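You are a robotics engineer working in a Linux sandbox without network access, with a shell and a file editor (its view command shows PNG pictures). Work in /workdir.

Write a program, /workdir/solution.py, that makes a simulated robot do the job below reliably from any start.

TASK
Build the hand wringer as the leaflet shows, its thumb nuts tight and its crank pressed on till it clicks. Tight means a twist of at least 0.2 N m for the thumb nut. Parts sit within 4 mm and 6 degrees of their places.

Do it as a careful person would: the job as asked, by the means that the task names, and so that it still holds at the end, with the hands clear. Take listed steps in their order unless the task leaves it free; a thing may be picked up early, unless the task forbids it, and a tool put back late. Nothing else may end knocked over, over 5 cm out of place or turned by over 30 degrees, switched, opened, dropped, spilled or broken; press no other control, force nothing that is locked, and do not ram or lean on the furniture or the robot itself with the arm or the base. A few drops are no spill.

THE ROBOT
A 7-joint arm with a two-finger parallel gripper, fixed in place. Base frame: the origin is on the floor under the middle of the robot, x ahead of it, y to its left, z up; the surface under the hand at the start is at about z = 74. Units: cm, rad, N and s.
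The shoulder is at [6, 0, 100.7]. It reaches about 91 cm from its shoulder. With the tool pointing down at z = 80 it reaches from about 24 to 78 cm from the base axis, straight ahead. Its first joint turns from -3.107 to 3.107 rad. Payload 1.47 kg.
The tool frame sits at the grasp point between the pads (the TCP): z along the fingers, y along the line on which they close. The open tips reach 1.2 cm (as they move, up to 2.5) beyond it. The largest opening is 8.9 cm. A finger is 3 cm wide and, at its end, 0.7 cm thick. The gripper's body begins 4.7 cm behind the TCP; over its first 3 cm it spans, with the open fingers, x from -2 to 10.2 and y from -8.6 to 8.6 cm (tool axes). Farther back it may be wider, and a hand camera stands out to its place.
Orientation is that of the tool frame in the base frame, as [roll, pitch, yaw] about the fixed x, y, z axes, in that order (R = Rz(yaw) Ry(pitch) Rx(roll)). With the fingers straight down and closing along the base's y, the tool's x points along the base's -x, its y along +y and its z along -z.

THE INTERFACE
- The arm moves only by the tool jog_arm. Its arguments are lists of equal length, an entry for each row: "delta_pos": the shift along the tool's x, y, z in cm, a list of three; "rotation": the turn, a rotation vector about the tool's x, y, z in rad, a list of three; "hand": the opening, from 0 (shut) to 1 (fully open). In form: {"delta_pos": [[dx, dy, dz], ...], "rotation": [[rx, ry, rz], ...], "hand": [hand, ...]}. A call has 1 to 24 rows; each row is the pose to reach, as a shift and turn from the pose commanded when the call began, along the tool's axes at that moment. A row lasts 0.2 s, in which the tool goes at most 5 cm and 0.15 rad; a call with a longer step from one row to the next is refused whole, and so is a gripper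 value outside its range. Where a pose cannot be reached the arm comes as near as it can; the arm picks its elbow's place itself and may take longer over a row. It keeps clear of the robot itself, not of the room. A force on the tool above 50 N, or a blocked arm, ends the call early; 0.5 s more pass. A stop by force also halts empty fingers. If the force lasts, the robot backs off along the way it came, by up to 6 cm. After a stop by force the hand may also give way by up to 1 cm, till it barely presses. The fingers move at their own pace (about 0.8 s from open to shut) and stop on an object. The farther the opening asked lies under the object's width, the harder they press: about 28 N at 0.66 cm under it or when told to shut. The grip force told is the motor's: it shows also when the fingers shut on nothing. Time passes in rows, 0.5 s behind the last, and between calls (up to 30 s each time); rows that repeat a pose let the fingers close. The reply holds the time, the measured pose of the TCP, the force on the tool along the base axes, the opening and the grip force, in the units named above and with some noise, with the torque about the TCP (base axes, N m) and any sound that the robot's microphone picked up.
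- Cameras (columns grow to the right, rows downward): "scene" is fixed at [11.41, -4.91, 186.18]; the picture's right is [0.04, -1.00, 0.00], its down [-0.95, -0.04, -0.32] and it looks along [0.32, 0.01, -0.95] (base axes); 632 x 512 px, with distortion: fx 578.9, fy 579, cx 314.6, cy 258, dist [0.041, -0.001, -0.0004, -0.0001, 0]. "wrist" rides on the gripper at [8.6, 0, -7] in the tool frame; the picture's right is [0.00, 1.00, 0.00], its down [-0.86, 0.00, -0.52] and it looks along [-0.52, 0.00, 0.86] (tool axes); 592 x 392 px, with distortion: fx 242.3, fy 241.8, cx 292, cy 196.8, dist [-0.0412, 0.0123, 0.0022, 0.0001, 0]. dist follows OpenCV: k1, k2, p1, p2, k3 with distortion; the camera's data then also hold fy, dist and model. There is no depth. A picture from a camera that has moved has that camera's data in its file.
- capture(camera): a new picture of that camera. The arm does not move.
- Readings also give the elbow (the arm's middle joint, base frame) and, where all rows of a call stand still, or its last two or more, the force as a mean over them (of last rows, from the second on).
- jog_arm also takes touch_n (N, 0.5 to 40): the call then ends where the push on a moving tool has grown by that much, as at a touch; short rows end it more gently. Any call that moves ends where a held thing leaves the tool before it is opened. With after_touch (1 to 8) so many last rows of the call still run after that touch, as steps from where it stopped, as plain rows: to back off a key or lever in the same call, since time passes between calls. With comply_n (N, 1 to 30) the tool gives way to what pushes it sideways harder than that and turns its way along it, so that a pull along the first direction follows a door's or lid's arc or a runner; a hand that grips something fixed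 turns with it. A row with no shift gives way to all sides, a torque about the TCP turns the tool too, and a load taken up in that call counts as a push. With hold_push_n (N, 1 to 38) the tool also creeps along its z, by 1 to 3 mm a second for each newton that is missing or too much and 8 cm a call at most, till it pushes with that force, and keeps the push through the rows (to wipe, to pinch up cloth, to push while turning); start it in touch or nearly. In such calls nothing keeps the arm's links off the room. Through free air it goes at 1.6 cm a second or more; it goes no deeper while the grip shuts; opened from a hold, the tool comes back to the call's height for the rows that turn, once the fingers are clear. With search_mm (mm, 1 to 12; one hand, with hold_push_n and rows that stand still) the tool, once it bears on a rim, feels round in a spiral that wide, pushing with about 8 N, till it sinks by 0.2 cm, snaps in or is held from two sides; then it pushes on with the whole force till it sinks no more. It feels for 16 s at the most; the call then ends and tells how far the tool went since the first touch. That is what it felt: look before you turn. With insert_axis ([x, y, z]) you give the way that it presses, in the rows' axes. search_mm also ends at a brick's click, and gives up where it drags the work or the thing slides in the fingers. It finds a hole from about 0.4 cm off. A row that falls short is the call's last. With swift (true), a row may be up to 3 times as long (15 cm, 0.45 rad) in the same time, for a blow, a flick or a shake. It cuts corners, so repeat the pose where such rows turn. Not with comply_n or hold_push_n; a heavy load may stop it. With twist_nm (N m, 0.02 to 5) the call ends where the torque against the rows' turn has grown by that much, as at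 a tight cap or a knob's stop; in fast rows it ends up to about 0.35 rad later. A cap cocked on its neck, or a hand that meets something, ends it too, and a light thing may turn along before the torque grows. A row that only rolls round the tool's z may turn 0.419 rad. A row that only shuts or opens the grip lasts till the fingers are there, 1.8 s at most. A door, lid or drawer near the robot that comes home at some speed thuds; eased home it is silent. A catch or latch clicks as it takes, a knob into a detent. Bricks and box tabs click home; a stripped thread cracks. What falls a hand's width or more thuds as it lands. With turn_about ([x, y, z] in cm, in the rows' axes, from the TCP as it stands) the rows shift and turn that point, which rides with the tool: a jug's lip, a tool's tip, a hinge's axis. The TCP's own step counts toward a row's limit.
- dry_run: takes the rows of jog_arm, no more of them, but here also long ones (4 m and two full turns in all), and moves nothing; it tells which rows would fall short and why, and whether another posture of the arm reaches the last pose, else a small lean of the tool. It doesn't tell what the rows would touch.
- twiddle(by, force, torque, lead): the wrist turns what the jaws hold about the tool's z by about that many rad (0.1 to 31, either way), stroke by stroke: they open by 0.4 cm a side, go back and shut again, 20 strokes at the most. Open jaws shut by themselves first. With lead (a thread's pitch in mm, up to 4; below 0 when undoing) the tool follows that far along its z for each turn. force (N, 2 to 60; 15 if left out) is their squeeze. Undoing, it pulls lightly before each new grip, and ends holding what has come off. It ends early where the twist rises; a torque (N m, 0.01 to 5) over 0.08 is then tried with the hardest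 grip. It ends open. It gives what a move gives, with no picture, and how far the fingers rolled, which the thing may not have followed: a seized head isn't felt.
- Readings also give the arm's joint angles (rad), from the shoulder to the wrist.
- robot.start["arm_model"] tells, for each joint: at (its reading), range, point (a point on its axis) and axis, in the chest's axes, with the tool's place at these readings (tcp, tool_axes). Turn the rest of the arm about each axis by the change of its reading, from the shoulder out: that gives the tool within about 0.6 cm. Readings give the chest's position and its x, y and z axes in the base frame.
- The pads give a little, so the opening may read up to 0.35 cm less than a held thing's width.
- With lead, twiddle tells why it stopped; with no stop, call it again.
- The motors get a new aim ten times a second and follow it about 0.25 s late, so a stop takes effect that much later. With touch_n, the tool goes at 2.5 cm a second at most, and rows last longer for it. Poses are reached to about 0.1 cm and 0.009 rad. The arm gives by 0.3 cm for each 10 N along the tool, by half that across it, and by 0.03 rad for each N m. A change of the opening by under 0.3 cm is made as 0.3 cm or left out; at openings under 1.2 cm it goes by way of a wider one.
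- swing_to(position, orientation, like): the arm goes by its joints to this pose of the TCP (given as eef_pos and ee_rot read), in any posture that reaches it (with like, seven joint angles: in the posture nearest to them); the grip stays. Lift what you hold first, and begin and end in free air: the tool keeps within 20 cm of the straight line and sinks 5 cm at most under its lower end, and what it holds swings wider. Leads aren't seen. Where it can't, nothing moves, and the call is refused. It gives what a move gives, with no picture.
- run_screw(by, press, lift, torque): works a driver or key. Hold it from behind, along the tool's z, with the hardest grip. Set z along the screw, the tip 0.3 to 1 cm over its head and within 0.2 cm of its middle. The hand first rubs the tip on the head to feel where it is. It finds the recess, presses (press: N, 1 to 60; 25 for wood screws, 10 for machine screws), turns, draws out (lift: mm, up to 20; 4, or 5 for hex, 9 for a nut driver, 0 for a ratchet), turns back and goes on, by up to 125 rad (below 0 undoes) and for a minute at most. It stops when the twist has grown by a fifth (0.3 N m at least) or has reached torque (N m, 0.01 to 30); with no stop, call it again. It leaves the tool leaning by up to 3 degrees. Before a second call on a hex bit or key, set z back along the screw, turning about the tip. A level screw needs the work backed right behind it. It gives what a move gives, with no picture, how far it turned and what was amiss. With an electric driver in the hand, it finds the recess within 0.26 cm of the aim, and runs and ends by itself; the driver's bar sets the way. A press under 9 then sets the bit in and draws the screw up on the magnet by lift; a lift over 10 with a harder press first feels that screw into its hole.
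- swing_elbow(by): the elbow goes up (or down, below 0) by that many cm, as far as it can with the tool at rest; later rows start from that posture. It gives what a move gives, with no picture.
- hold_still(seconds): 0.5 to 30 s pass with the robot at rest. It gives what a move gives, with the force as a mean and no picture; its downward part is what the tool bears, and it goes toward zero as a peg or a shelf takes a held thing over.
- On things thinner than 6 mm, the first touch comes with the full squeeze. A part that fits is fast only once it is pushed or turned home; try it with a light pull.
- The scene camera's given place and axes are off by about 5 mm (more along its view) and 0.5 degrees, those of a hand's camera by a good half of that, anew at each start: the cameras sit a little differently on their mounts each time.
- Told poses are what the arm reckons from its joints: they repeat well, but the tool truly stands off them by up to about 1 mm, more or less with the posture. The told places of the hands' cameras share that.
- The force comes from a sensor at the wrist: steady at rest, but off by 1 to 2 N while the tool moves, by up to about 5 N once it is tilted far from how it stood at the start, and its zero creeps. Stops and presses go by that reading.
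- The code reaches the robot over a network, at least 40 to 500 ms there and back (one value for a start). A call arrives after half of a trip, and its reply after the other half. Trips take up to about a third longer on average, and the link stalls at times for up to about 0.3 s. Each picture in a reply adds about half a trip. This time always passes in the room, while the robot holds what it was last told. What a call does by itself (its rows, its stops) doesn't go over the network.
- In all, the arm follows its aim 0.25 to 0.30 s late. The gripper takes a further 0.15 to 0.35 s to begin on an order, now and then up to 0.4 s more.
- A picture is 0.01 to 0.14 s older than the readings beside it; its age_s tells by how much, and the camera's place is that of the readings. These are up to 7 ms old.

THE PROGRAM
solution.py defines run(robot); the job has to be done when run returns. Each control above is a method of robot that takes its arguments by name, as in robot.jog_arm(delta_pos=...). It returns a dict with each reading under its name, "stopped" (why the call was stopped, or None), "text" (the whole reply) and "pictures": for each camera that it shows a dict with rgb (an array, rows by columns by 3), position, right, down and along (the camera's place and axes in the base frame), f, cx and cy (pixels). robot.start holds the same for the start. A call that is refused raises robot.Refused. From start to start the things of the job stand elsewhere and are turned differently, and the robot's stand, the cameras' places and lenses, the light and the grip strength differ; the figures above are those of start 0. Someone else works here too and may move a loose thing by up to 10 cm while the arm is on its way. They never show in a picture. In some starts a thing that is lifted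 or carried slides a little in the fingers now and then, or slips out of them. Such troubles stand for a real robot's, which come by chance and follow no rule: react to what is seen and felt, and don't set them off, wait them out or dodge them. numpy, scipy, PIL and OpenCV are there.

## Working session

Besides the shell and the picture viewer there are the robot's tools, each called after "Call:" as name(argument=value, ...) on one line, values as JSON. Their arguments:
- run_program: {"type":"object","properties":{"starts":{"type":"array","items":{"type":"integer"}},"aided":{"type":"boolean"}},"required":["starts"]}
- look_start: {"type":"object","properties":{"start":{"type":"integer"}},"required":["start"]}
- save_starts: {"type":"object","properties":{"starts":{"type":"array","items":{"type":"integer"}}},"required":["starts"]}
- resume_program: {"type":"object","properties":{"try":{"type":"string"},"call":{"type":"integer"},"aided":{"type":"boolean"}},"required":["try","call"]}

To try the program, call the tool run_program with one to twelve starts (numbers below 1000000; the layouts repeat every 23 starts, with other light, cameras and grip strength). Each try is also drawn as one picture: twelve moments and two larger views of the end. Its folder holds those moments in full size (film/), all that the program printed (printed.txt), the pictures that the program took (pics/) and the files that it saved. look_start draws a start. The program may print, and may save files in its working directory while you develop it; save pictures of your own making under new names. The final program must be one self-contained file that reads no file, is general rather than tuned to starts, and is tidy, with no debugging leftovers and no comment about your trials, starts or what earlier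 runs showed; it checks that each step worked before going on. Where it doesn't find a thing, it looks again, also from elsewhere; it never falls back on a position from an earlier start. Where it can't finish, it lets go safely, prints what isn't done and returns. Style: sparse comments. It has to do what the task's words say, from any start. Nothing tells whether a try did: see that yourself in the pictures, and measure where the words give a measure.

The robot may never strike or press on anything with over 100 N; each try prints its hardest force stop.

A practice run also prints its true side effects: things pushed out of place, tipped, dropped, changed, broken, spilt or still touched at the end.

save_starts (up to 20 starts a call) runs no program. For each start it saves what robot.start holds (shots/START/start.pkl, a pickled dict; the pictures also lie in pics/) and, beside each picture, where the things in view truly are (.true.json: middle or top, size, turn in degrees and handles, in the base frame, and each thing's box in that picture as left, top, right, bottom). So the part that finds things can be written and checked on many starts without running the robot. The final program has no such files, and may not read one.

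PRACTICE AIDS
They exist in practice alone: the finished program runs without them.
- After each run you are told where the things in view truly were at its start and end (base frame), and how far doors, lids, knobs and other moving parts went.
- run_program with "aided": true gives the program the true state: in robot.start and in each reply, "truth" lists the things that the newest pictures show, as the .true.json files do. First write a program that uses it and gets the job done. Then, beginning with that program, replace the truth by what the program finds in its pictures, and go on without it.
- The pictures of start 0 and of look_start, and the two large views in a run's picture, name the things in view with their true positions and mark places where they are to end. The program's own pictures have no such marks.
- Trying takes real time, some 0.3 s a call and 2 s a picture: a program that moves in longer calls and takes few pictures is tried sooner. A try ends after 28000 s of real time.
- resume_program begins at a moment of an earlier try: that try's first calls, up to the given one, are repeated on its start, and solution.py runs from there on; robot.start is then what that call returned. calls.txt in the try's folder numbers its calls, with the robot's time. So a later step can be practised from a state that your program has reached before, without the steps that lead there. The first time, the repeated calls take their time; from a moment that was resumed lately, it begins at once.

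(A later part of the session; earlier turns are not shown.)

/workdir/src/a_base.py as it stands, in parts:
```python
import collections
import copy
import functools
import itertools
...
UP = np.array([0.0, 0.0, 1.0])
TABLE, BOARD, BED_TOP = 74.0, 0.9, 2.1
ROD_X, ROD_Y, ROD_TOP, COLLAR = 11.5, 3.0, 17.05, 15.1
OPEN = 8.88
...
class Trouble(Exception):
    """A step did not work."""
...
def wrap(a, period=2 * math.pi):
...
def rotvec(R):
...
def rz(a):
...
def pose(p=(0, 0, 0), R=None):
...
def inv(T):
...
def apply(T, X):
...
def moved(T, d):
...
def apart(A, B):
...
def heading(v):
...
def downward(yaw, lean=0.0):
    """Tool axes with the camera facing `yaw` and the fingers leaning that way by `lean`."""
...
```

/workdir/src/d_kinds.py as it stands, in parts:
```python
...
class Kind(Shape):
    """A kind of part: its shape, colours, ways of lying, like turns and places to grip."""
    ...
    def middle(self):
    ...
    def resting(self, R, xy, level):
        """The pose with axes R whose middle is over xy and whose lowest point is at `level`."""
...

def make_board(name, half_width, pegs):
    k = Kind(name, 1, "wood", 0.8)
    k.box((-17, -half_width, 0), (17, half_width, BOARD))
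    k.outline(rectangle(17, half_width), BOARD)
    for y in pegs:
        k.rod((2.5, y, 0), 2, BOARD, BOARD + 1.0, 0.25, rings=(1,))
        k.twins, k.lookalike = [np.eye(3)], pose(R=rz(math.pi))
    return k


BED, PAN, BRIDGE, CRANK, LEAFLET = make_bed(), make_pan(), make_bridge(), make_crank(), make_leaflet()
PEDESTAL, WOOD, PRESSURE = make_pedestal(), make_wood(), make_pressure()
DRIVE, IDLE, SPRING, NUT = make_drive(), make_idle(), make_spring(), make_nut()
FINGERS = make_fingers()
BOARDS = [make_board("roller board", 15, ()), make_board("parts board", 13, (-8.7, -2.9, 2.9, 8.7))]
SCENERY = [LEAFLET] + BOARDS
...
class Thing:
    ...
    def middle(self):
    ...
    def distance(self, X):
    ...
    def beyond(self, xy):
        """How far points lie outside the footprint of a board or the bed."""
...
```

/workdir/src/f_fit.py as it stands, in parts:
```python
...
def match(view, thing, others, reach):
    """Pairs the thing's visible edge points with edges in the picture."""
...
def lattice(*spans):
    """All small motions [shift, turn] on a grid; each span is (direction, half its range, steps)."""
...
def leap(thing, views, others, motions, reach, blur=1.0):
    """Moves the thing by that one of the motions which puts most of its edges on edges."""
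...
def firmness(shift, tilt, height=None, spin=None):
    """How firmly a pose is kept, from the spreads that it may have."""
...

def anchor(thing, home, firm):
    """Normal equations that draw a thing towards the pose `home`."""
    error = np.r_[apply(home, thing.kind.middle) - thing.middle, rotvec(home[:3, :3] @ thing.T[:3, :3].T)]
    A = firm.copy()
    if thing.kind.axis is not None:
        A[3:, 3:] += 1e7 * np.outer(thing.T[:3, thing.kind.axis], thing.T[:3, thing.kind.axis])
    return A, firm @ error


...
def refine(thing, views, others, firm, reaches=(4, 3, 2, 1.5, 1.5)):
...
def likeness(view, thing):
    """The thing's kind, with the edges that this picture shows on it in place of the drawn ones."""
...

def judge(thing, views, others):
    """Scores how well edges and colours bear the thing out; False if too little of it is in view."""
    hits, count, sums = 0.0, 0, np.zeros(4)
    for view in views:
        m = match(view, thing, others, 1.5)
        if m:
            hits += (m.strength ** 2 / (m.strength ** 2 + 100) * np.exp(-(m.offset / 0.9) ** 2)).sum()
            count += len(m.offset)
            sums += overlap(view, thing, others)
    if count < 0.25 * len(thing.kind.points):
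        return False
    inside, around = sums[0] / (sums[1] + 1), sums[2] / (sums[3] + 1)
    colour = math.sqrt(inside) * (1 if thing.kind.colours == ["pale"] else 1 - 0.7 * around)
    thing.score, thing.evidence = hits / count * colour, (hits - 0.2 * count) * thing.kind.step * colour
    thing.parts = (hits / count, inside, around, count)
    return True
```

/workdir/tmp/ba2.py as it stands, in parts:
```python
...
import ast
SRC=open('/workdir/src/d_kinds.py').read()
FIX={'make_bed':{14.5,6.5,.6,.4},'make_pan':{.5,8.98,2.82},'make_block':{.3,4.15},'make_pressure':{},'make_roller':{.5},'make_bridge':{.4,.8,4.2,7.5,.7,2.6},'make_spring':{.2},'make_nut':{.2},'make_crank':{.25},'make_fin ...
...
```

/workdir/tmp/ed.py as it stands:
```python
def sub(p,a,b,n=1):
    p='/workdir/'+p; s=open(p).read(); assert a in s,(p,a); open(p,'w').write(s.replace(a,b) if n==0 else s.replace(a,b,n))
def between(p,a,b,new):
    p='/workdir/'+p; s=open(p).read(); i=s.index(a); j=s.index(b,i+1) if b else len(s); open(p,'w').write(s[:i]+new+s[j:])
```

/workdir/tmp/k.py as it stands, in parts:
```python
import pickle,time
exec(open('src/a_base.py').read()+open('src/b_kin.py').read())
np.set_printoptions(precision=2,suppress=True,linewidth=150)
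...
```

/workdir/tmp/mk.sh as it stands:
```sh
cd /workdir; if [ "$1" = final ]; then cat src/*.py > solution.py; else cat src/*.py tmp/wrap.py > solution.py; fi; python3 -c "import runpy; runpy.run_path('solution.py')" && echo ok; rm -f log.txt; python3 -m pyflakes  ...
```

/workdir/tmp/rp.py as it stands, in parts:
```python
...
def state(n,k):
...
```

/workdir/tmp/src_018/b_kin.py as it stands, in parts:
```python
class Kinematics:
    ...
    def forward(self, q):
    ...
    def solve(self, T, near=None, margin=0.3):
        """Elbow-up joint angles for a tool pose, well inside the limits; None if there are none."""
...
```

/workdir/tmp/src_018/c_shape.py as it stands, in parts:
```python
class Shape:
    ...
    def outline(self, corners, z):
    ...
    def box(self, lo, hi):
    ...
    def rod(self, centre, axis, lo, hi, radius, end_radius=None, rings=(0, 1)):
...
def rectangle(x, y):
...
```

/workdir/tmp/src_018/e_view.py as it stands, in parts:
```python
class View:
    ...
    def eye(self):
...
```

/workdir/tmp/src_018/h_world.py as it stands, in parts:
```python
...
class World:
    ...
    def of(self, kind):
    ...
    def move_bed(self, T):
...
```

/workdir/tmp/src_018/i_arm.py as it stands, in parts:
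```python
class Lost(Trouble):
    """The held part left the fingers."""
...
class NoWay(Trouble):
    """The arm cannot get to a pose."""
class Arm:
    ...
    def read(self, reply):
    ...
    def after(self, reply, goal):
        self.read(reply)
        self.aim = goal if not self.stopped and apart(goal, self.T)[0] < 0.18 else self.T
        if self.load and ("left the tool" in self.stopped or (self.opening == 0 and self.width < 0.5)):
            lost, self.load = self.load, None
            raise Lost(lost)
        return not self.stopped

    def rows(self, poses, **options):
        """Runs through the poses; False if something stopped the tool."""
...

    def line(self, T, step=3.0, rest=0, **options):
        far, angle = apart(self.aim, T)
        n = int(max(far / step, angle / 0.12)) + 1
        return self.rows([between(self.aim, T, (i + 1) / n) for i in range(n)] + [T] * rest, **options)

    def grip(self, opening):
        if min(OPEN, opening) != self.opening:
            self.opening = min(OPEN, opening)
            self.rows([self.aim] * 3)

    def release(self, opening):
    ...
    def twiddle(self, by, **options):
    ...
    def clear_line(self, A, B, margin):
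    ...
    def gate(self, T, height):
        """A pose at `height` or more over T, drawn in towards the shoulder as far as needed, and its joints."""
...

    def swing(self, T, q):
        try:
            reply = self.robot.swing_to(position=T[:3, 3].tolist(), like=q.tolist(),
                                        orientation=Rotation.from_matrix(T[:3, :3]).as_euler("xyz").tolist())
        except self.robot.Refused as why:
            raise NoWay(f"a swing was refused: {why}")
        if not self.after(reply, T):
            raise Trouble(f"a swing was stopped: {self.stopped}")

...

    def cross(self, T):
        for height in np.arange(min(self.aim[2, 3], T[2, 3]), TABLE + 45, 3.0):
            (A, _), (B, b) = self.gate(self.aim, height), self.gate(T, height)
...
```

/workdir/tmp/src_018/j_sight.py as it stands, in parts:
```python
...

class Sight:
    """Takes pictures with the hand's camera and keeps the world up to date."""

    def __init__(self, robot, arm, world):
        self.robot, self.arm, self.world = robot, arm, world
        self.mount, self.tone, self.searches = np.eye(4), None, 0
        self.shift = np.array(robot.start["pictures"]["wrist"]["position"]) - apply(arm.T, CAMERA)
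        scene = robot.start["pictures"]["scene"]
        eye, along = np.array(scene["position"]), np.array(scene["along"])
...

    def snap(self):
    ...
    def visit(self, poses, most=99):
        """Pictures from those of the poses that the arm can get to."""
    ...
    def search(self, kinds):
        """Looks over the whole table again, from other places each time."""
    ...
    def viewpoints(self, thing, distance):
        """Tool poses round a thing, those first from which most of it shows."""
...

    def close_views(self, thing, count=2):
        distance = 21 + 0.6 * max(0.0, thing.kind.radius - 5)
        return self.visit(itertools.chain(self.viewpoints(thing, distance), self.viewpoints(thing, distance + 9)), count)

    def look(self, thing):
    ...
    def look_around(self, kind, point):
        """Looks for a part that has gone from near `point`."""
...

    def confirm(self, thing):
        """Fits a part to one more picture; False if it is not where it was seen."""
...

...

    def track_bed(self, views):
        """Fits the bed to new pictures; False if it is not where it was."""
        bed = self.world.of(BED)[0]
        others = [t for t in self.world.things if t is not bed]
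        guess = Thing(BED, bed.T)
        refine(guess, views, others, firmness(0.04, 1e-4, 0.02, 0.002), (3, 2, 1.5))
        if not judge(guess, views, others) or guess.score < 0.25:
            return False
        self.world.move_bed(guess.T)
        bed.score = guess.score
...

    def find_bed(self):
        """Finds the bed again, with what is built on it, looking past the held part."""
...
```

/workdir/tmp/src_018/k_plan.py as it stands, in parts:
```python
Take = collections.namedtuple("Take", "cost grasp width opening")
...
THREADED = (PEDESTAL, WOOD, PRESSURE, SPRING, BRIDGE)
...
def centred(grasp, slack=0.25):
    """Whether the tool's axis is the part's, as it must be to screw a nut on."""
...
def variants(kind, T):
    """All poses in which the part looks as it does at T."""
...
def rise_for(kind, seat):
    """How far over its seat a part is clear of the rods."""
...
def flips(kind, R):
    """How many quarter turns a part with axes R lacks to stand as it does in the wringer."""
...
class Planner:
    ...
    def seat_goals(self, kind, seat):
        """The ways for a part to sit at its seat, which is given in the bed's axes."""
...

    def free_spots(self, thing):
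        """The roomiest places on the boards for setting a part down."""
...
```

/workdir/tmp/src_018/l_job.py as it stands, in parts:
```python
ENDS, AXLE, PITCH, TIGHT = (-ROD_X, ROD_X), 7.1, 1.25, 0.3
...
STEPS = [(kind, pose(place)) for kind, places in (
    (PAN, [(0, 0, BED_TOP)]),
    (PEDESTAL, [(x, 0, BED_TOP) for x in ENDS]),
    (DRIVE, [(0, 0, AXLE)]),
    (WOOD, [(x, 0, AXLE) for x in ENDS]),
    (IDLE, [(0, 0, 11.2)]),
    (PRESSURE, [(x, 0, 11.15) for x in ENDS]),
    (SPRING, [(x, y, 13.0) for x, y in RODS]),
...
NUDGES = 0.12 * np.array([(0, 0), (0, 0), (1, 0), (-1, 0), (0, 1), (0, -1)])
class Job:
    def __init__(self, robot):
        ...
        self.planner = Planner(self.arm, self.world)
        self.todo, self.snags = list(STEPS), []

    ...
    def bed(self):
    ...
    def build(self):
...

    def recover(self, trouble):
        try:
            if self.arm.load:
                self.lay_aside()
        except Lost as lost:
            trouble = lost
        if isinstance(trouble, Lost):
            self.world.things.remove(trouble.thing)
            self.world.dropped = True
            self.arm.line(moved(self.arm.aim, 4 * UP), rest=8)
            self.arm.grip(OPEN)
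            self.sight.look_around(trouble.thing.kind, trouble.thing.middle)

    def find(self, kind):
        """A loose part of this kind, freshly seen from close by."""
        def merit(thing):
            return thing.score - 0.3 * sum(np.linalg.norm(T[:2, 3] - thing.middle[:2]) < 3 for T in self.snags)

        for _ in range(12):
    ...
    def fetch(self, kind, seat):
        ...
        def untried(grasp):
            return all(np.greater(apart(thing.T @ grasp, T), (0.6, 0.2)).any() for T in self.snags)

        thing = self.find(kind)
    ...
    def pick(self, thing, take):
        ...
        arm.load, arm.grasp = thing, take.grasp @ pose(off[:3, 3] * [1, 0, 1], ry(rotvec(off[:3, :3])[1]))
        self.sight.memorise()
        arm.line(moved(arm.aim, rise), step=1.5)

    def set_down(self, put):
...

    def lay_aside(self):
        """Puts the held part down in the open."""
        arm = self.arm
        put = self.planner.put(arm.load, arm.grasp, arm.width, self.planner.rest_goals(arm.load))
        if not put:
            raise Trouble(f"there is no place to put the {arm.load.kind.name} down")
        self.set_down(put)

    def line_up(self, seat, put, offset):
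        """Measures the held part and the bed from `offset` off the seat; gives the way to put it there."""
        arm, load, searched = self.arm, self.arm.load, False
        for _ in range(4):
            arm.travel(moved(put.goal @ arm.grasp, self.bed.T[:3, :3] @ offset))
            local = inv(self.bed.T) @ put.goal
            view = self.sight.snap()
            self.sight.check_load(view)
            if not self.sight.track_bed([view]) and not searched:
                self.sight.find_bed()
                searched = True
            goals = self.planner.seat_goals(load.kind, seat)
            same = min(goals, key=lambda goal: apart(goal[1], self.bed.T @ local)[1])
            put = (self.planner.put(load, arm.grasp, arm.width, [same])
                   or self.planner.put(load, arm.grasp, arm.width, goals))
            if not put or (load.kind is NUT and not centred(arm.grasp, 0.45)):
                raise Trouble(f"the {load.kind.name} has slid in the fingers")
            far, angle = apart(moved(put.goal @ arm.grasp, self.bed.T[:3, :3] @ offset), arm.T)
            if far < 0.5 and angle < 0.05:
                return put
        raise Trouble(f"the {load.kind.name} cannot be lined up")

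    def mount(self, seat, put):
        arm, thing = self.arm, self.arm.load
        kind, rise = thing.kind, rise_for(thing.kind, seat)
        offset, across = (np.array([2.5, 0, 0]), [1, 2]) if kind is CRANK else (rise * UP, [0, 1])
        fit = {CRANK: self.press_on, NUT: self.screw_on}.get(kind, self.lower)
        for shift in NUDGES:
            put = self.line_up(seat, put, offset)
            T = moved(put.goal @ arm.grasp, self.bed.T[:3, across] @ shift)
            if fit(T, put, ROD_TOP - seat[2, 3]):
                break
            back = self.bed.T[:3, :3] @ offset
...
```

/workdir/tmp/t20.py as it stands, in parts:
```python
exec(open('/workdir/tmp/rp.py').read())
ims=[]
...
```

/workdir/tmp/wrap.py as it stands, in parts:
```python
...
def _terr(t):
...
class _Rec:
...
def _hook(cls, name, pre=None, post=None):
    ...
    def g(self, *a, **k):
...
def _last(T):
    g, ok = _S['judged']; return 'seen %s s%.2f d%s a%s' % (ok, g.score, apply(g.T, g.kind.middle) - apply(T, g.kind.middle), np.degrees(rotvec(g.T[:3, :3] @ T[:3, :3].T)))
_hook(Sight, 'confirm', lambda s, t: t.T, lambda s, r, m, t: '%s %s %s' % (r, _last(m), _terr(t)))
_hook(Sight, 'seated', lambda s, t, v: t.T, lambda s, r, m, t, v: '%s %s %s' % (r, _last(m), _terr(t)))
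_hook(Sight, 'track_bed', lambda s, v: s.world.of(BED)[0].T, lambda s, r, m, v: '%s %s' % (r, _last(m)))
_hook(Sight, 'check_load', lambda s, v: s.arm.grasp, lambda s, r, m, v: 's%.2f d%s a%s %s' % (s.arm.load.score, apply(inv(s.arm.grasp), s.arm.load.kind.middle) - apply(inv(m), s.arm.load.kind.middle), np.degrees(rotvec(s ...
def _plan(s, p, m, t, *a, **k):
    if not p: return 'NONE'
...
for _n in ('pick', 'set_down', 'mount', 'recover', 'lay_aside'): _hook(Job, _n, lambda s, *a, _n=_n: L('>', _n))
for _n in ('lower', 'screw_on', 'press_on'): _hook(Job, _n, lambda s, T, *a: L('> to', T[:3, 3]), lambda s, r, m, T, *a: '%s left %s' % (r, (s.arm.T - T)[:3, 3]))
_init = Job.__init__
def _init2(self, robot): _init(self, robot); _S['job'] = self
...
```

View /workdir/tmp/o.png

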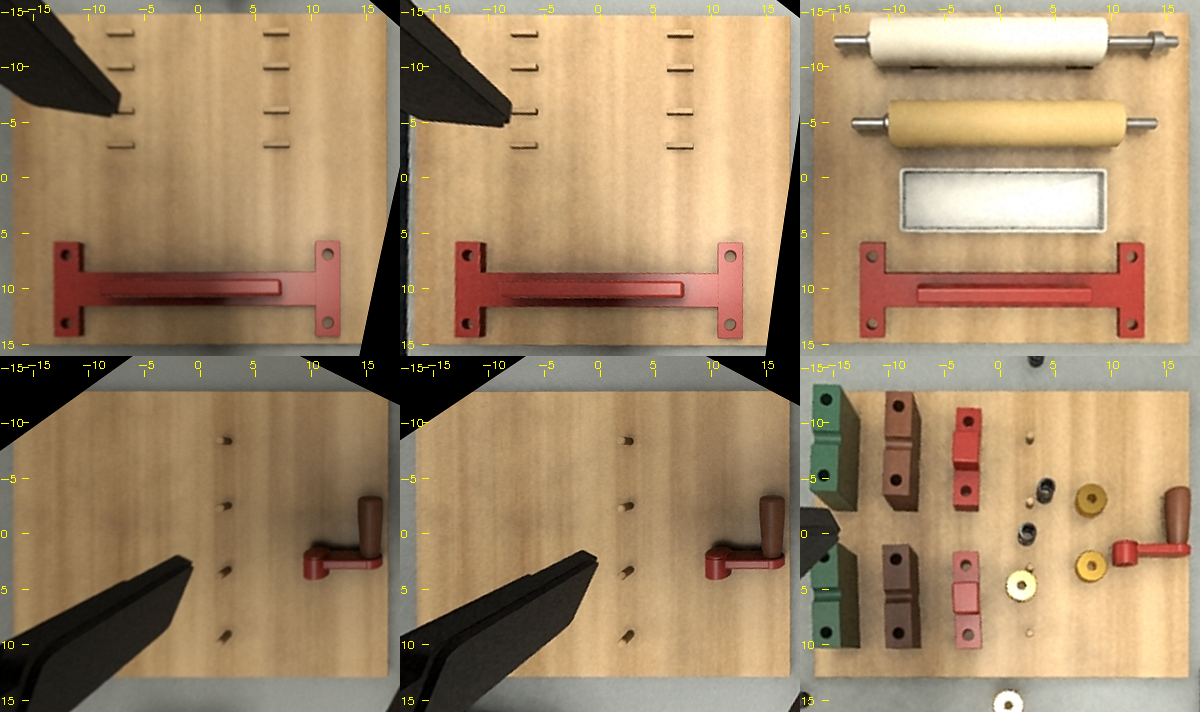

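```bash
cd /workdir; export OMP_NUM_THREADS=1 OPENBLAS_NUM_THREADS=1; python3 - <<'E'
exec(open('tmp/ed.py').read())
# kinds
between('src/d_kinds.py','def make_board','BED, PAN,','''def make_board(name, half_width, pegs=(), chocks=()):
    k = Kind(name, 1, "wood", 0.8)
    k.box((-17, -half_width, 0), (17, half_width, BOARD))
    k.outline(rectangle(17, half_width), BOARD)
    for y in pegs:
        k.rod((2.5, y, 0), 2, BOARD, BOARD + 1.0, 0.25, rings=(1,))
        k.twins, k.lookalike = [np.eye(3)], pose(R=rz(math.pi))
    studs = [(2.5, y) for y in pegs] + [corner for x in (6, 8) for y in chocks for corner in rectangle(x, y)]
    k.studs = np.array([(x, y, BOARD + 0.4) for x, y in studs])
    return k


''')
sub('src/d_kinds.py','''BOARDS = [make_board("roller board", 15, ()), make_board("parts board", 13, (-8.7, -2.9, 2.9, 8.7))]''',
'''BOARDS = [make_board("roller board", 15, chocks=(3, 6, 10, 13)),
          make_board("parts board", 13, pegs=(-8.7, -2.9, 2.9, 8.7))]''')
# fit
sub('src/f_fit.py','''def anchor(''','''def slackness(tool, sideways, deeper, tilt):
    """How firmly a held part keeps its pose: it can only slide and turn between the pads."""
    axes = np.kron(np.eye(2), tool[:3, :3])
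    return axes @ np.diag(1 / np.array([sideways, 0.02, deeper, 0.005, tilt, 0.005]) ** 2) @ axes.T


def anchor(''')
sub('src/f_fit.py','''def judge(''','''def hits_in(m):
    """How many of a match's points lie on an edge."""
    return (m.strength ** 2 / (m.strength ** 2 + 100) * np.exp(-(m.offset / 0.9) ** 2)).sum() if m else 0.0


def judge(''')
sub('src/f_fit.py','hits += (m.strength ** 2 / (m.strength ** 2 + 100) * np.exp(-(m.offset / 0.9) ** 2)).sum()','hits += hits_in(m)')
sub('src/f_fit.py','''    thing.parts = (hits / count, inside, around, count)
''','')
# arm
sub('src/i_arm.py','self.aim = goal if not self.stopped and apart(goal, self.T)[0] < 0.18 else self.T','self.aim = self.T if self.stopped else goal')
between('src/i_arm.py','    def line(','    def grip(','''    def line(self, T, step=3.0, rest=0, **options):
        start, (far, angle) = self.aim, apart(self.aim, T)
        n = int(max(far / step, angle / 0.12)) + 1
        done = self.rows([between(start, T, (i + 1) / n) for i in range(n)] + [T] * rest, **options)
        if "as far along" in self.stopped:
            self.aim = between(start, T, (self.T - start)[:3, 3] @ (T - start)[:3, 3] / (far * far + 1e-9))
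        return done

''')
between('src/i_arm.py','    def swing(','    def cross(','''    def swing(self, T, q, halvings=2):
        try:
            reply = self.robot.swing_to(position=T[:3, 3].tolist(), like=q.tolist(),
                                        orientation=Rotation.from_matrix(T[:3, :3]).as_euler("xyz").tolist())
        except self.robot.Refused as why:
            if not halvings:
                raise NoWay(f"a swing was refused: {why}")
            half = (self.q + q) / 2
            self.swing(self.kin.forward(half)[0], half, halvings - 1)
            self.swing(T, q, halvings - 1)
            return
        if not self.after(reply, T):
            raise Trouble(f"a swing was stopped: {self.stopped}")

    def travel(self, T):
        """Goes to T through free air."""
        q = self.kin.solve(T, self.q)
        if q is None:
            raise NoWay("a pose is out of reach")
        if np.abs(q - self.q).max() > 0.9 or apart(self.aim, T)[0] > 18 or not self.clear_line(self.aim, T, 2.0):
            self.cross(T)
        for _ in range(2):
            if apart(self.aim, self.T)[0] > 0.25:
                self.aim = self.T
            if max(apart(self.aim, T)) > 0.005 and not self.line(T):
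                raise Trouble(f"the way was blocked: {self.stopped}")
        if apart(self.T, T)[0] > 0.5:
            raise NoWay("the arm fell short")

''')
# sight
sub('src/j_sight.py','''        self.mount, self.tone, self.searches = np.eye(4), None, 0
''','''        self.mount, self.tone, self.searches = np.eye(4), None, 0
        self.recent, self.likeness = [], None
''')
sub('src/j_sight.py','''        return self.visit(itertools.chain(self.viewpoints(thing, distance), self.viewpoints(thing, distance + 9)), count)
''','''        self.recent = self.visit(self.viewpoints(thing, distance) + self.viewpoints(thing, distance + 9), 2)
        return self.recent
''')
sub('src/j_sight.py','def close_views(self, thing, count=2):','def close_views(self, thing):')
between('src/j_sight.py','    def confirm(','    def track_bed(','''    def refit(self, thing, views, firm):
        """A copy of the thing, fitted to the pictures and scored; None if too little of it is in view."""
        others = [t for t in self.world.things if t is not thing]
        guess = Thing(thing.kind, thing.T)
        refine(guess, views, others, firm, (4, 3, 2, 1.5, 1.5))
        return guess if judge(guess, views, others) else None

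    def confirm(self, thing):
        """Fits a part to one more picture; False if it is not where it was seen."""
        view, firm = self.snap(), firmness(0.1, 0.01, spin=0.03)
        now = self.refit(thing, [view], firm)
        if now and now.score < 0.2:
            return False
        thing.T = (self.refit(thing, self.recent + [view], firm) or thing).T
        return True

    def check_seat(self, thing):
        """A part that was just let go, as the pictures show it; None if it is not to be seen there."""
        for look in (lambda: [self.snap()], lambda: self.close_views(thing)):
            views = look()
            self.track_bed(views)
            seen = self.refit(thing, views, firmness(0.15, 0.05, 0.25))
            seen = seen if seen and seen.score > 0.2 else None
            if seen and fits(seen.T, thing.T):
                break
        return seen

    def memorise(self):
        """Fits the gripped part to a picture and learns the edges that it shows."""
        view, load = self.snap(), self.arm.load
        refine(load, [view], [], slackness(view.tool, 0.06, 0.06, 0.02), (3, 2, 1.5))
        self.arm.grasp, self.likeness = inv(load.T) @ view.tool, likeness(view, load)

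    def check_load(self, view):
        """Measures how the held part has slid in the fingers; False if that cannot be made out."""
        load, (x, y, z), none = self.arm.load, view.tool[:3, :3].T, np.zeros(3)
        steady, slid = Thing(self.likeness, load.T), Thing(self.likeness, load.T)
        for half in (1.0, 0.25):
            leap(slid, [view], [], lattice((np.r_[x, none], half, 17), (np.r_[z, none], half, 17),
                                           (np.r_[none, y], half * min(0.4, 1.5 / load.kind.radius), 13)),
                 34 * half, 0.5 + half)
        for guess in (steady, slid):
            refine(guess, [view], [], slackness(view.tool, 0.1, 0.2, 0.03), (3, 2, 1.5, 1.5))
            guess.score = hits_in(match(view, guess, [], 1.5)) / (len(self.likeness.points) + 1)
        best = slid if slid.score > steady.score + 0.1 else steady
        load.T, load.score, self.arm.grasp = best.T, best.score, inv(best.T) @ view.tool
        return best.score > 0.25

''')
between('src/j_sight.py','    def track_bed(','    def find_bed(','''    def track_bed(self, views):
        """Fits the bed to new pictures; False if they do not show it where it was."""
        seen = self.refit(self.world.of(BED)[0], views, firmness(0.04, 1e-4, 0.04, 0.002))
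        if not seen or seen.score < 0.25:
            return False
        self.world.move_bed(seen.T)
        return True

''')
sub('src/j_sight.py','''class Sight:''','''def fits(T, seat):
    return all(np.less(apart(T, seat), (0.33, 0.1)))


class Sight:''')
# planner
between('src/k_plan.py','    def free_spots(',None,'''    def clutter(self, thing):
        """Points on everything else that stands on the boards or near them."""
        return np.vstack([apply(t.T, t.kind.studs if t.kind in BOARDS else t.kind.skin)
                          for t in self.world.things if t is not thing])

    def free_spots(self, thing, clutter):
        """The roomiest places on the boards for setting a part down."""
        X = np.array([apply(board.T, (x, y, BOARD)) for board in self.world.things if board.kind in BOARDS
                      for x in np.arange(-12, 13, 3.0) for y in np.arange(-9, 10, 3.0)]).reshape(-1, 3)
        room = np.linalg.norm(X[:, None, :2] - clutter[:, :2], axis=2).min(1).clip(0, thing.kind.radius + 8)
        merit = room - 0.25 * np.abs(np.linalg.norm((X - self.arm.kin.shoulder)[:, :2], axis=1) - 50)
        spots = []
        for i in np.argsort(-merit):
            if room[i] > min(thing.kind.radius + 1, 5) and all(np.linalg.norm(X[i] - s) > 7 for s in spots):
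                spots.append(X[i])
        return spots[:3]

    def rest_goals(self, thing):
        """Ways to set a part down in the open, the nearer to upright the better."""
        kind, clutter, goals = thing.kind, self.clutter(thing), []
        for (rank, spot), rest, yaw in itertools.product(enumerate(self.free_spots(thing, clutter)), kind.rests,
                                                         np.radians(range(0, 360, 45))):
            T = kind.resting(rz(yaw + heading(spot - self.arm.kin.shoulder)) @ rest, spot, spot[2])
            if Thing(kind, T).distance(clutter).min() > 1.0:
                cost = 4.0 * flips(kind, rest) + 0.3 * rank
                upright = kind.axis is not None and abs(rest[2, kind.axis]) > 0.9
                goals += [(cost, V, (0, 0.4), 4.0) for V in variants(kind, T)[::24 if upright else 1]]
        return goals
''')
E
grep -h -m2 -o "row [0-9]*: the held thing left the tool.*" runs/018_start230/log.txt | head -2; grep -h "snap\b" runs/018_start240/log.txt | grep -v '#' | cut -c1-330; grep -h "rose to" runs/018_start233/log.txt | cut -c60-330 | head -4
```

```text
row 5: the held thing left the tool; the commanded pose is now the measured one
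row 2: the held thing left the tool; the commanded pose is now the measured one
   .603 jog_a 4 [-0.2   0.    0.04]  t1760 [13.56, 39.8, 82.51] F [-4.34, 1.95, 0.13] [0.0, -0.08, -0.18] w 6.8 snap 
5 [50.12, -3.48, 93.25] F [0.2, 0.19, -0.36] [-0.02, 0.03, -0.01] w 3.96  the twist at the wrist rose to the torque asked for ('fingers rolled', 4.939) ('strokes', 6)
64 [46.31, 19.95, 93.35] F [0.41, 0.16, -0.09] [-0.01, 0.05, -0.03] w 4.04  the twist at the wrist rose to the torque asked for ('fingers rolled', 2.304) ('strokes', 3)
59 [44.12, -2.95, 93.28] F [0.06, 0.11, 0.11] [-0.03, 0.01, -0.02] w 4.04  the twist at the wrist rose to the torque asked for ('fingers rolled', 2.304) ('strokes', 3)
57 [52.38, 19.38, 93.51] F [0.25, 0.23, 0.39] [-0.03, 0.02, -0.01] w 3.96  the twist at the wrist rose to the torque asked for ('fingers rolled', 2.304) ('strokes', 3)
```

```bash
cd /workdir; export OMP_NUM_THREADS=1 OPENBLAS_NUM_THREADS=1; python3 - <<'E'
exec(open('tmp/ed.py').read())
sub('src/l_job.py','self.todo, self.snags = list(STEPS), []','self.todo, self.snags, self.origin = list(STEPS), [], None')
between('src/l_job.py','    def recover(','    def find(','''    def recover(self, trouble):
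        arm = self.arm
        try:
            if arm.load:
                self.lay_aside()
        except Lost as lost:
            trouble = lost
        if isinstance(trouble, Lost):
            kind = trouble.thing.kind
            self.world.things.remove(trouble.thing)
            self.world.dropped = True
            arm.line(moved(arm.aim, 4 * UP), rest=8)
            arm.grip(OPEN)
            self.sight.look_around(kind, trouble.thing.middle)
            if len(self.world.of(kind)) < kind.count:
                self.sight.search([kind])

''')
sub('src/l_job.py','''            return thing.score - 0.3 * sum(np.linalg.norm(T[:2, 3] - thing.middle[:2]) < 3 for T in self.snags)
''','''            snags = sum(np.linalg.norm(T[:2, 3] - thing.middle[:2]) < 3 for T in self.snags)
            return thing.score + 0.5 * (self.bed.beyond(thing.middle[:2]) < 0) - 0.3 * snags
''')
sub('src/l_job.py','''            return all(np.greater(apart(thing.T @ grasp, T), (0.6, 0.2)).any() for T in self.snags)
''','''            return sum(all(np.less(apart(thing.T @ grasp, T), (0.6, 0.2))) for T in self.snags[-2:]) == 0
''')
sub('src/l_job.py','''        self.sight.memorise()
''','''        self.origin = thing.T
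        self.sight.memorise()
''')
between('src/l_job.py','    def lay_aside(',None,'''    def lay_aside(self):
        """Puts the held part down in the open; a long one goes back where it came from."""
        arm = self.arm
        goals = self.planner.rest_goals(arm.load)
        if arm.load.kind.radius > 8:
            goals.append((-2.0, self.origin, (0, 0.4), 4.0))
        put = self.planner.put(arm.load, arm.grasp, arm.width, goals)
        if not put:
            raise Trouble(f"there is no place to put the {arm.load.kind.name} down")
        self.set_down(put)

    def line_up(self, seat, put, offset):
        """Measures the held part and the bed from `offset` off the seat; gives the way to put it there."""
        arm, load, searched = self.arm, self.arm.load, False
        for _ in range(4):
            arm.travel(moved(put.goal @ arm.grasp, self.bed.T[:3, :3] @ offset))
            local = inv(self.bed.T) @ put.goal
            view = self.sight.snap()
            known = self.sight.check_load(view)
            if not self.sight.track_bed([view]) and not searched:
                self.sight.find_bed()
                searched = True
            goals = self.planner.seat_goals(load.kind, seat)
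            same = min(goals, key=lambda goal: apart(goal[1], self.bed.T @ local)[1])
            put = (self.planner.put(load, arm.grasp, arm.width, [same])
                   or self.planner.put(load, arm.grasp, arm.width, goals))
            if not known or not put or (load.kind is NUT and not centred(arm.grasp, 0.45)):
                raise Trouble(f"the {load.kind.name} has slid in the fingers")
            far, angle = apart(moved(put.goal @ arm.grasp, self.bed.T[:3, :3] @ offset), arm.T)
            if far < 0.5 and angle < 0.05:
                return put
        raise Trouble(f"the {load.kind.name} cannot be lined up")

    def mount(self, seat, put):
        """Fits the held part at its seat, aiming a little differently after each miss."""
        arm, thing = self.arm, self.arm.load
        kind, rise = thing.kind, rise_for(thing.kind, seat)
        offset, across = (np.array([2.5, 0, 0]), [1, 2]) if kind is CRANK else (rise * UP, [0, 1])
        fit = {CRANK: self.press_on, NUT: self.start_thread}.get(kind, self.lower)
        for shift in NUDGES:
            put = self.line_up(seat, put, offset)
            T = moved(put.goal @ arm.grasp, self.bed.T[:3, across] @ shift)
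            if fit(T, seat, put.drop) and self.finish(seat, put):
                return
            back = self.bed.T[:3, :3] @ offset
            arm.line(moved(arm.aim, back * (1 - (arm.aim - T)[:3, 3] @ back / (back @ back))), step=1.0)
        raise Trouble(f"the {kind.name} does not go on")

    def finish(self, seat, put):
        """Lets the fitted part go and checks it; if it sits badly, takes it up again and gives False."""
        arm, thing = self.arm, self.arm.load
        kind, again = thing.kind, Take(0.0, arm.grasp, arm.width, put.opening)
        arm.release(put.opening)
        if kind is NUT:
            self.tighten(thing, put.goal, again.grasp)
        thing.seat = seat if kind is CRANK else inv(self.bed.T) @ put.goal
        thing.T = self.bed.T @ thing.seat
        arm.line(moved(arm.aim, UP * max(6.0, rise_for(kind, seat))), step=2.0)
        seen = self.sight.check_seat(thing)
        if kind in (NUT, CRANK) or (seen and fits(seen.T, thing.T)):
            return True
        thing.seat = None
        if not seen:
            raise Lost(thing)
        thing.T = seen.T
        self.pick(thing, again)
        return False

    def lower(self, T, seat, drop):
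        """Lowers the held part to `drop` over the tool pose T, following where it is pushed aside."""
        arm, kind, meet = self.arm, self.arm.load.kind, ROD_TOP - seat[2, 3]
        # Blocks that come down on a roller's shaft keep outward, off its shoulder.
        outward = 0.1 * np.sign(seat[0, 3]) * self.bed.T[:3, 0] * (kind in (WOOD, PRESSURE))
        legs = [(1.0, 1.0, outward), (-0.3, 0.12, outward)]
        if kind in THREADED:
            arm.line(moved(T, UP * (meet + 0.4)), rest=2)
            legs.insert(0, (meet - 0.7, 0.12, 0))
        for _ in range(3):
            for height, step, aside in legs:
                goal = moved(T, UP * max(height, drop or height) + aside)
                if (arm.aim - goal)[2, 3] > 0.05 and not arm.line(goal, step=step, touch_n=9 if kind in THREADED else 6):
                    break
            left, pushed = (arm.T - T)[2, 3], (arm.T - arm.aim)[:3, 3] * [1, 1, 0]
            if left < drop + 0.3 or np.linalg.norm(pushed) < 0.08:
                break
            T = moved(T, pushed)
            arm.line(moved(arm.aim, pushed + 0.2 * UP))
        return left < drop + 0.3

    def start_thread(self, T, seat, _):
        """Sets the held nut on its rod's tip and gives it a quarter turn; False if it does not get there."""
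        arm, meet = self.arm, ROD_TOP - seat[2, 3]
        axis = pose((T @ inv(arm.grasp))[:3, 3])
        arm.line(moved(T, UP * (meet + 0.4)), rest=2)
        if arm.line(moved(T, UP * (meet - 0.6)), step=0.06, touch_n=3):
            return False
        arm.rows([axis @ pose(-UP * 0.1 * PITCH * a / (2 * math.pi), rz(-a)) @ inv(axis) @ arm.aim
                  for a in np.arange(0.1, 1.55, 0.1)])
        arm.line(moved(arm.aim, -0.2 * UP), step=0.05, touch_n=3)
        return True

    def tighten(self, nut, goal, grasp):
        """Turns a started nut down to its seat until the twist has risen to TIGHT."""
        arm, home = self.arm, goal @ grasp
        arm.line(pose([*goal[:2, 3], arm.aim[2, 3]], downward(heading(-home[:3, 0]))))
        arm.grip(0)
        there = abs(arm.width - NUT.grips[0].width) < 0.4
        for _ in range(5 * there):
            arm.twiddle(31, torque=TIGHT, lead=PITCH)
            left = (arm.T - home)[2, 3]
            if "rose to the torque" in arm.stopped and left < 0.55:
                return
            if left < -0.7:
                break
        raise Lost(nut)

    def press_on(self, T, *_):
        """Pushes the held crank onto the stub; True at the click."""
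        arm, out = self.arm, self.bed.T[:3, 0]
        arm.line(moved(T, 1.8 * out), rest=2)
        idle = arm.force @ out
        for left in np.arange(1.6, -1.3, -0.2):
            arm.line(moved(T, left * out), rest=3)
            if "snap" in arm.heard or "click" in arm.heard:
                arm.line(moved(arm.T, 0.03 * out))
                return True
            if arm.force @ out - idle > (8 if left > 0.7 else 30):
                break
        return False

    def leave(self):
        """Lets go of whatever is still held and lifts the hand clear."""
        arm = self.arm
        with contextlib.suppress(Trouble):
            if arm.load:
                self.lay_aside()
        with contextlib.suppress(Trouble):
            if arm.load:
                arm.line(moved(arm.aim, UP * (TABLE - arm.aim[2, 3])), step=0.5, touch_n=4)
        arm.release(max(arm.opening, arm.width + 1.4 * (arm.opening == 0)))
        G, _ = arm.gate(arm.aim, TABLE + ROD_TOP + 12)
        arm.line(moved(arm.aim, 8 * UP) if G is None else G)


def run(robot):
    job = Job(robot)
    try:
        job.build()
    except (Trouble, robot.Refused) as why:
        print(f"Not done ({why}): " + ", ".join(kind.name for kind, _ in job.todo))
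    job.leave()
''')
sub('src/a_base.py','import copy\n','import contextlib\nimport copy\n')
sub('src/l_job.py','(PRESSURE, [(x, 0, 11.15)','(PRESSURE, [(x, 0, 11.2)')
# wrapper
sub('tmp/wrap.py',"""_hook(Sight, 'seated', lambda s, t, v: t.T, lambda s, r, m, t, v: '%s %s %s' % (r, _last(m), _terr(t)))""",
"""_hook(Sight, 'check_seat', lambda s, t: t.T, lambda s, r, m, t: '%s %s %s' % (bool(r and fits(r.T, t.T)), _last(t.T), _terr(t)))""")
sub('tmp/wrap.py',"""lambda s, r, m, v: 's%.2f d%s a%s %s' % (s.arm.load.score,""","""lambda s, r, m, v: '%s s%.2f d%s a%s %s' % (r, s.arm.load.score,""")
sub('tmp/wrap.py',"""def _plan(""","""_hook(Sight, 'memorise', lambda s: s.arm.grasp, lambda s, r, m: 'd%s a%s %s' % (apply(inv(s.arm.grasp), s.arm.load.kind.middle) - apply(inv(m), s.arm.load.kind.middle), np.degrees(rotvec(s.arm.grasp[:3, :3].T @ m[:3, :3])), _terr(s.arm.load)))
def _plan(""")
sub('tmp/wrap.py',"('lower', 'screw_on', 'press_on')","('lower', 'start_thread', 'press_on')")
sub('tmp/wrap.py',"_init = Job.__init__","_hook(Job, 'tighten', None, lambda s, r, m, n, g, gr: 'left %s' % ((s.arm.T - g @ gr)[:3, 3]))\n_init = Job.__init__")
sub('tmp/wrap.py',"""_hook(Sight, 'confirm', lambda s, t: t.T, lambda s, r, m, t: '%s %s %s' % (r, _last(m), _terr(t)))""","""_hook(Sight, 'confirm', lambda s, t: t.T, lambda s, r, m, t: '%s %s %s' % (r, _last(m), _terr(t)))""")
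E
bash tmp/mk.sh; python3 - <<'E'
exec(open('/workdir/tmp/rp.py').read())
j=state(233,104); t=j.arm.load; t0=time.time(); g=j.planner.rest_goals(t); print(len(g),[x[1][:3,3].round(1).tolist() for x in g[::len(g)//3]],time.time()-t0)
j=state(230,14); t=j.arm.load; g=j.planner.rest_goals(t); print(len(g))
j=state(233,22); t=j.arm.load; g=j.planner.rest_goals(t); print(len(g), j.planner.put(t,j.arm.grasp,j.arm.width,g))
E
```

```text
ok
624 [[40.0, -34.0, 74.7], [43.0, -25.0, 74.7], [40.0, -16.0, 74.8]] 0.062430620193481445
4
164 Put(cost=np.float64(0.5445572111672177), goal=array([[  0.96,   0.28,   0.  ,  61.  ],
       [ -0.28,   0.96,   0.  , -16.  ],
       [  0.  ,   0.  ,   1.  ,  74.76],
       [  0.  ,   0.  ,   0.  ,   1.  ]]), drop=0, opening=3.6)
```

```bash
cd /workdir; python3 - <<'E'
exec(open('tmp/ed.py').read())
sub('src/l_job.py','''        arm.grip(0)
        there = abs(arm.width - NUT.grips[0].width) < 0.4
        for _ in range(5 * there):
''','''        for _ in range(5):
''')
sub('src/l_job.py','''        if kind in (NUT, CRANK) or (seen and fits(seen.T, thing.T)):''','''        if kind is CRANK or (seen and (kind is NUT or fits(seen.T, thing.T))):''')
sub('src/l_job.py','''            arm.line(moved(T, UP * (meet + 0.4)), rest=2)
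            legs.insert(0, (meet - 0.7, 0.12, 0))
''','''            legs[:0] = [(meet + 0.4, 0.3, 0), (meet - 0.7, 0.12, 0)]
''')
sub('src/l_job.py','''        arm.line(moved(T, UP * (meet + 0.4)), rest=2)
        if arm.line(''','''        if not arm.line(moved(T, UP * (meet + 0.4)), rest=2, touch_n=5):
            return False
        if arm.line(''')
sub('src/l_job.py','''                if (arm.aim - goal)[2, 3] > 0.05 and not arm.line(goal, step=step, touch_n=9 if kind in THREADED else 6):
''','''                if (arm.aim - goal)[2, 3] > 0.05 and not arm.line(goal, step=step, rest=1, touch_n=push):
''')
sub('src/l_job.py','''        legs = [(1.0, 1.0, outward), (-0.3, 0.12, outward)]
        if kind in THREADED:
            legs[:0] = [(meet + 0.4, 0.3, 0), (meet - 0.7, 0.12, 0)]
''','''        legs, push = [(1.0, 1.0, outward), (-0.3, 0.12, outward)], 6
        if kind in THREADED:
            legs, push = [(meet + 0.4, 0.3, 0), (meet - 0.7, 0.12, 0)] + legs, 9
''')
E
bash tmp/mk.sh; cat > tmp/sm.sh <<'E'
# compact summary of the newest runs of the given starts
for n in "$@"; do f=$(ls /workdir/runs/*_start$n/log.txt | tail -1); echo "== $n (layout $((n%23)))  $(tail -1 $f)  $(grep -c '^step done' $f) steps"
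awk '/^STEP/{s=$2" "$3" @"$NF; p=0} /!!|lower False|start_thread False|press_on False|check_seat False|check_load False|confirm False|> search|> look_around|> set_down|look None|Traceback|Error|thud/{ if(!p){print " "s; p=1}; sub(/ cpu[0-9]+$/,""); gsub(/  +/," "); print "   " substr($0,1,140)}' $f; done
E
```

```text
ok
```

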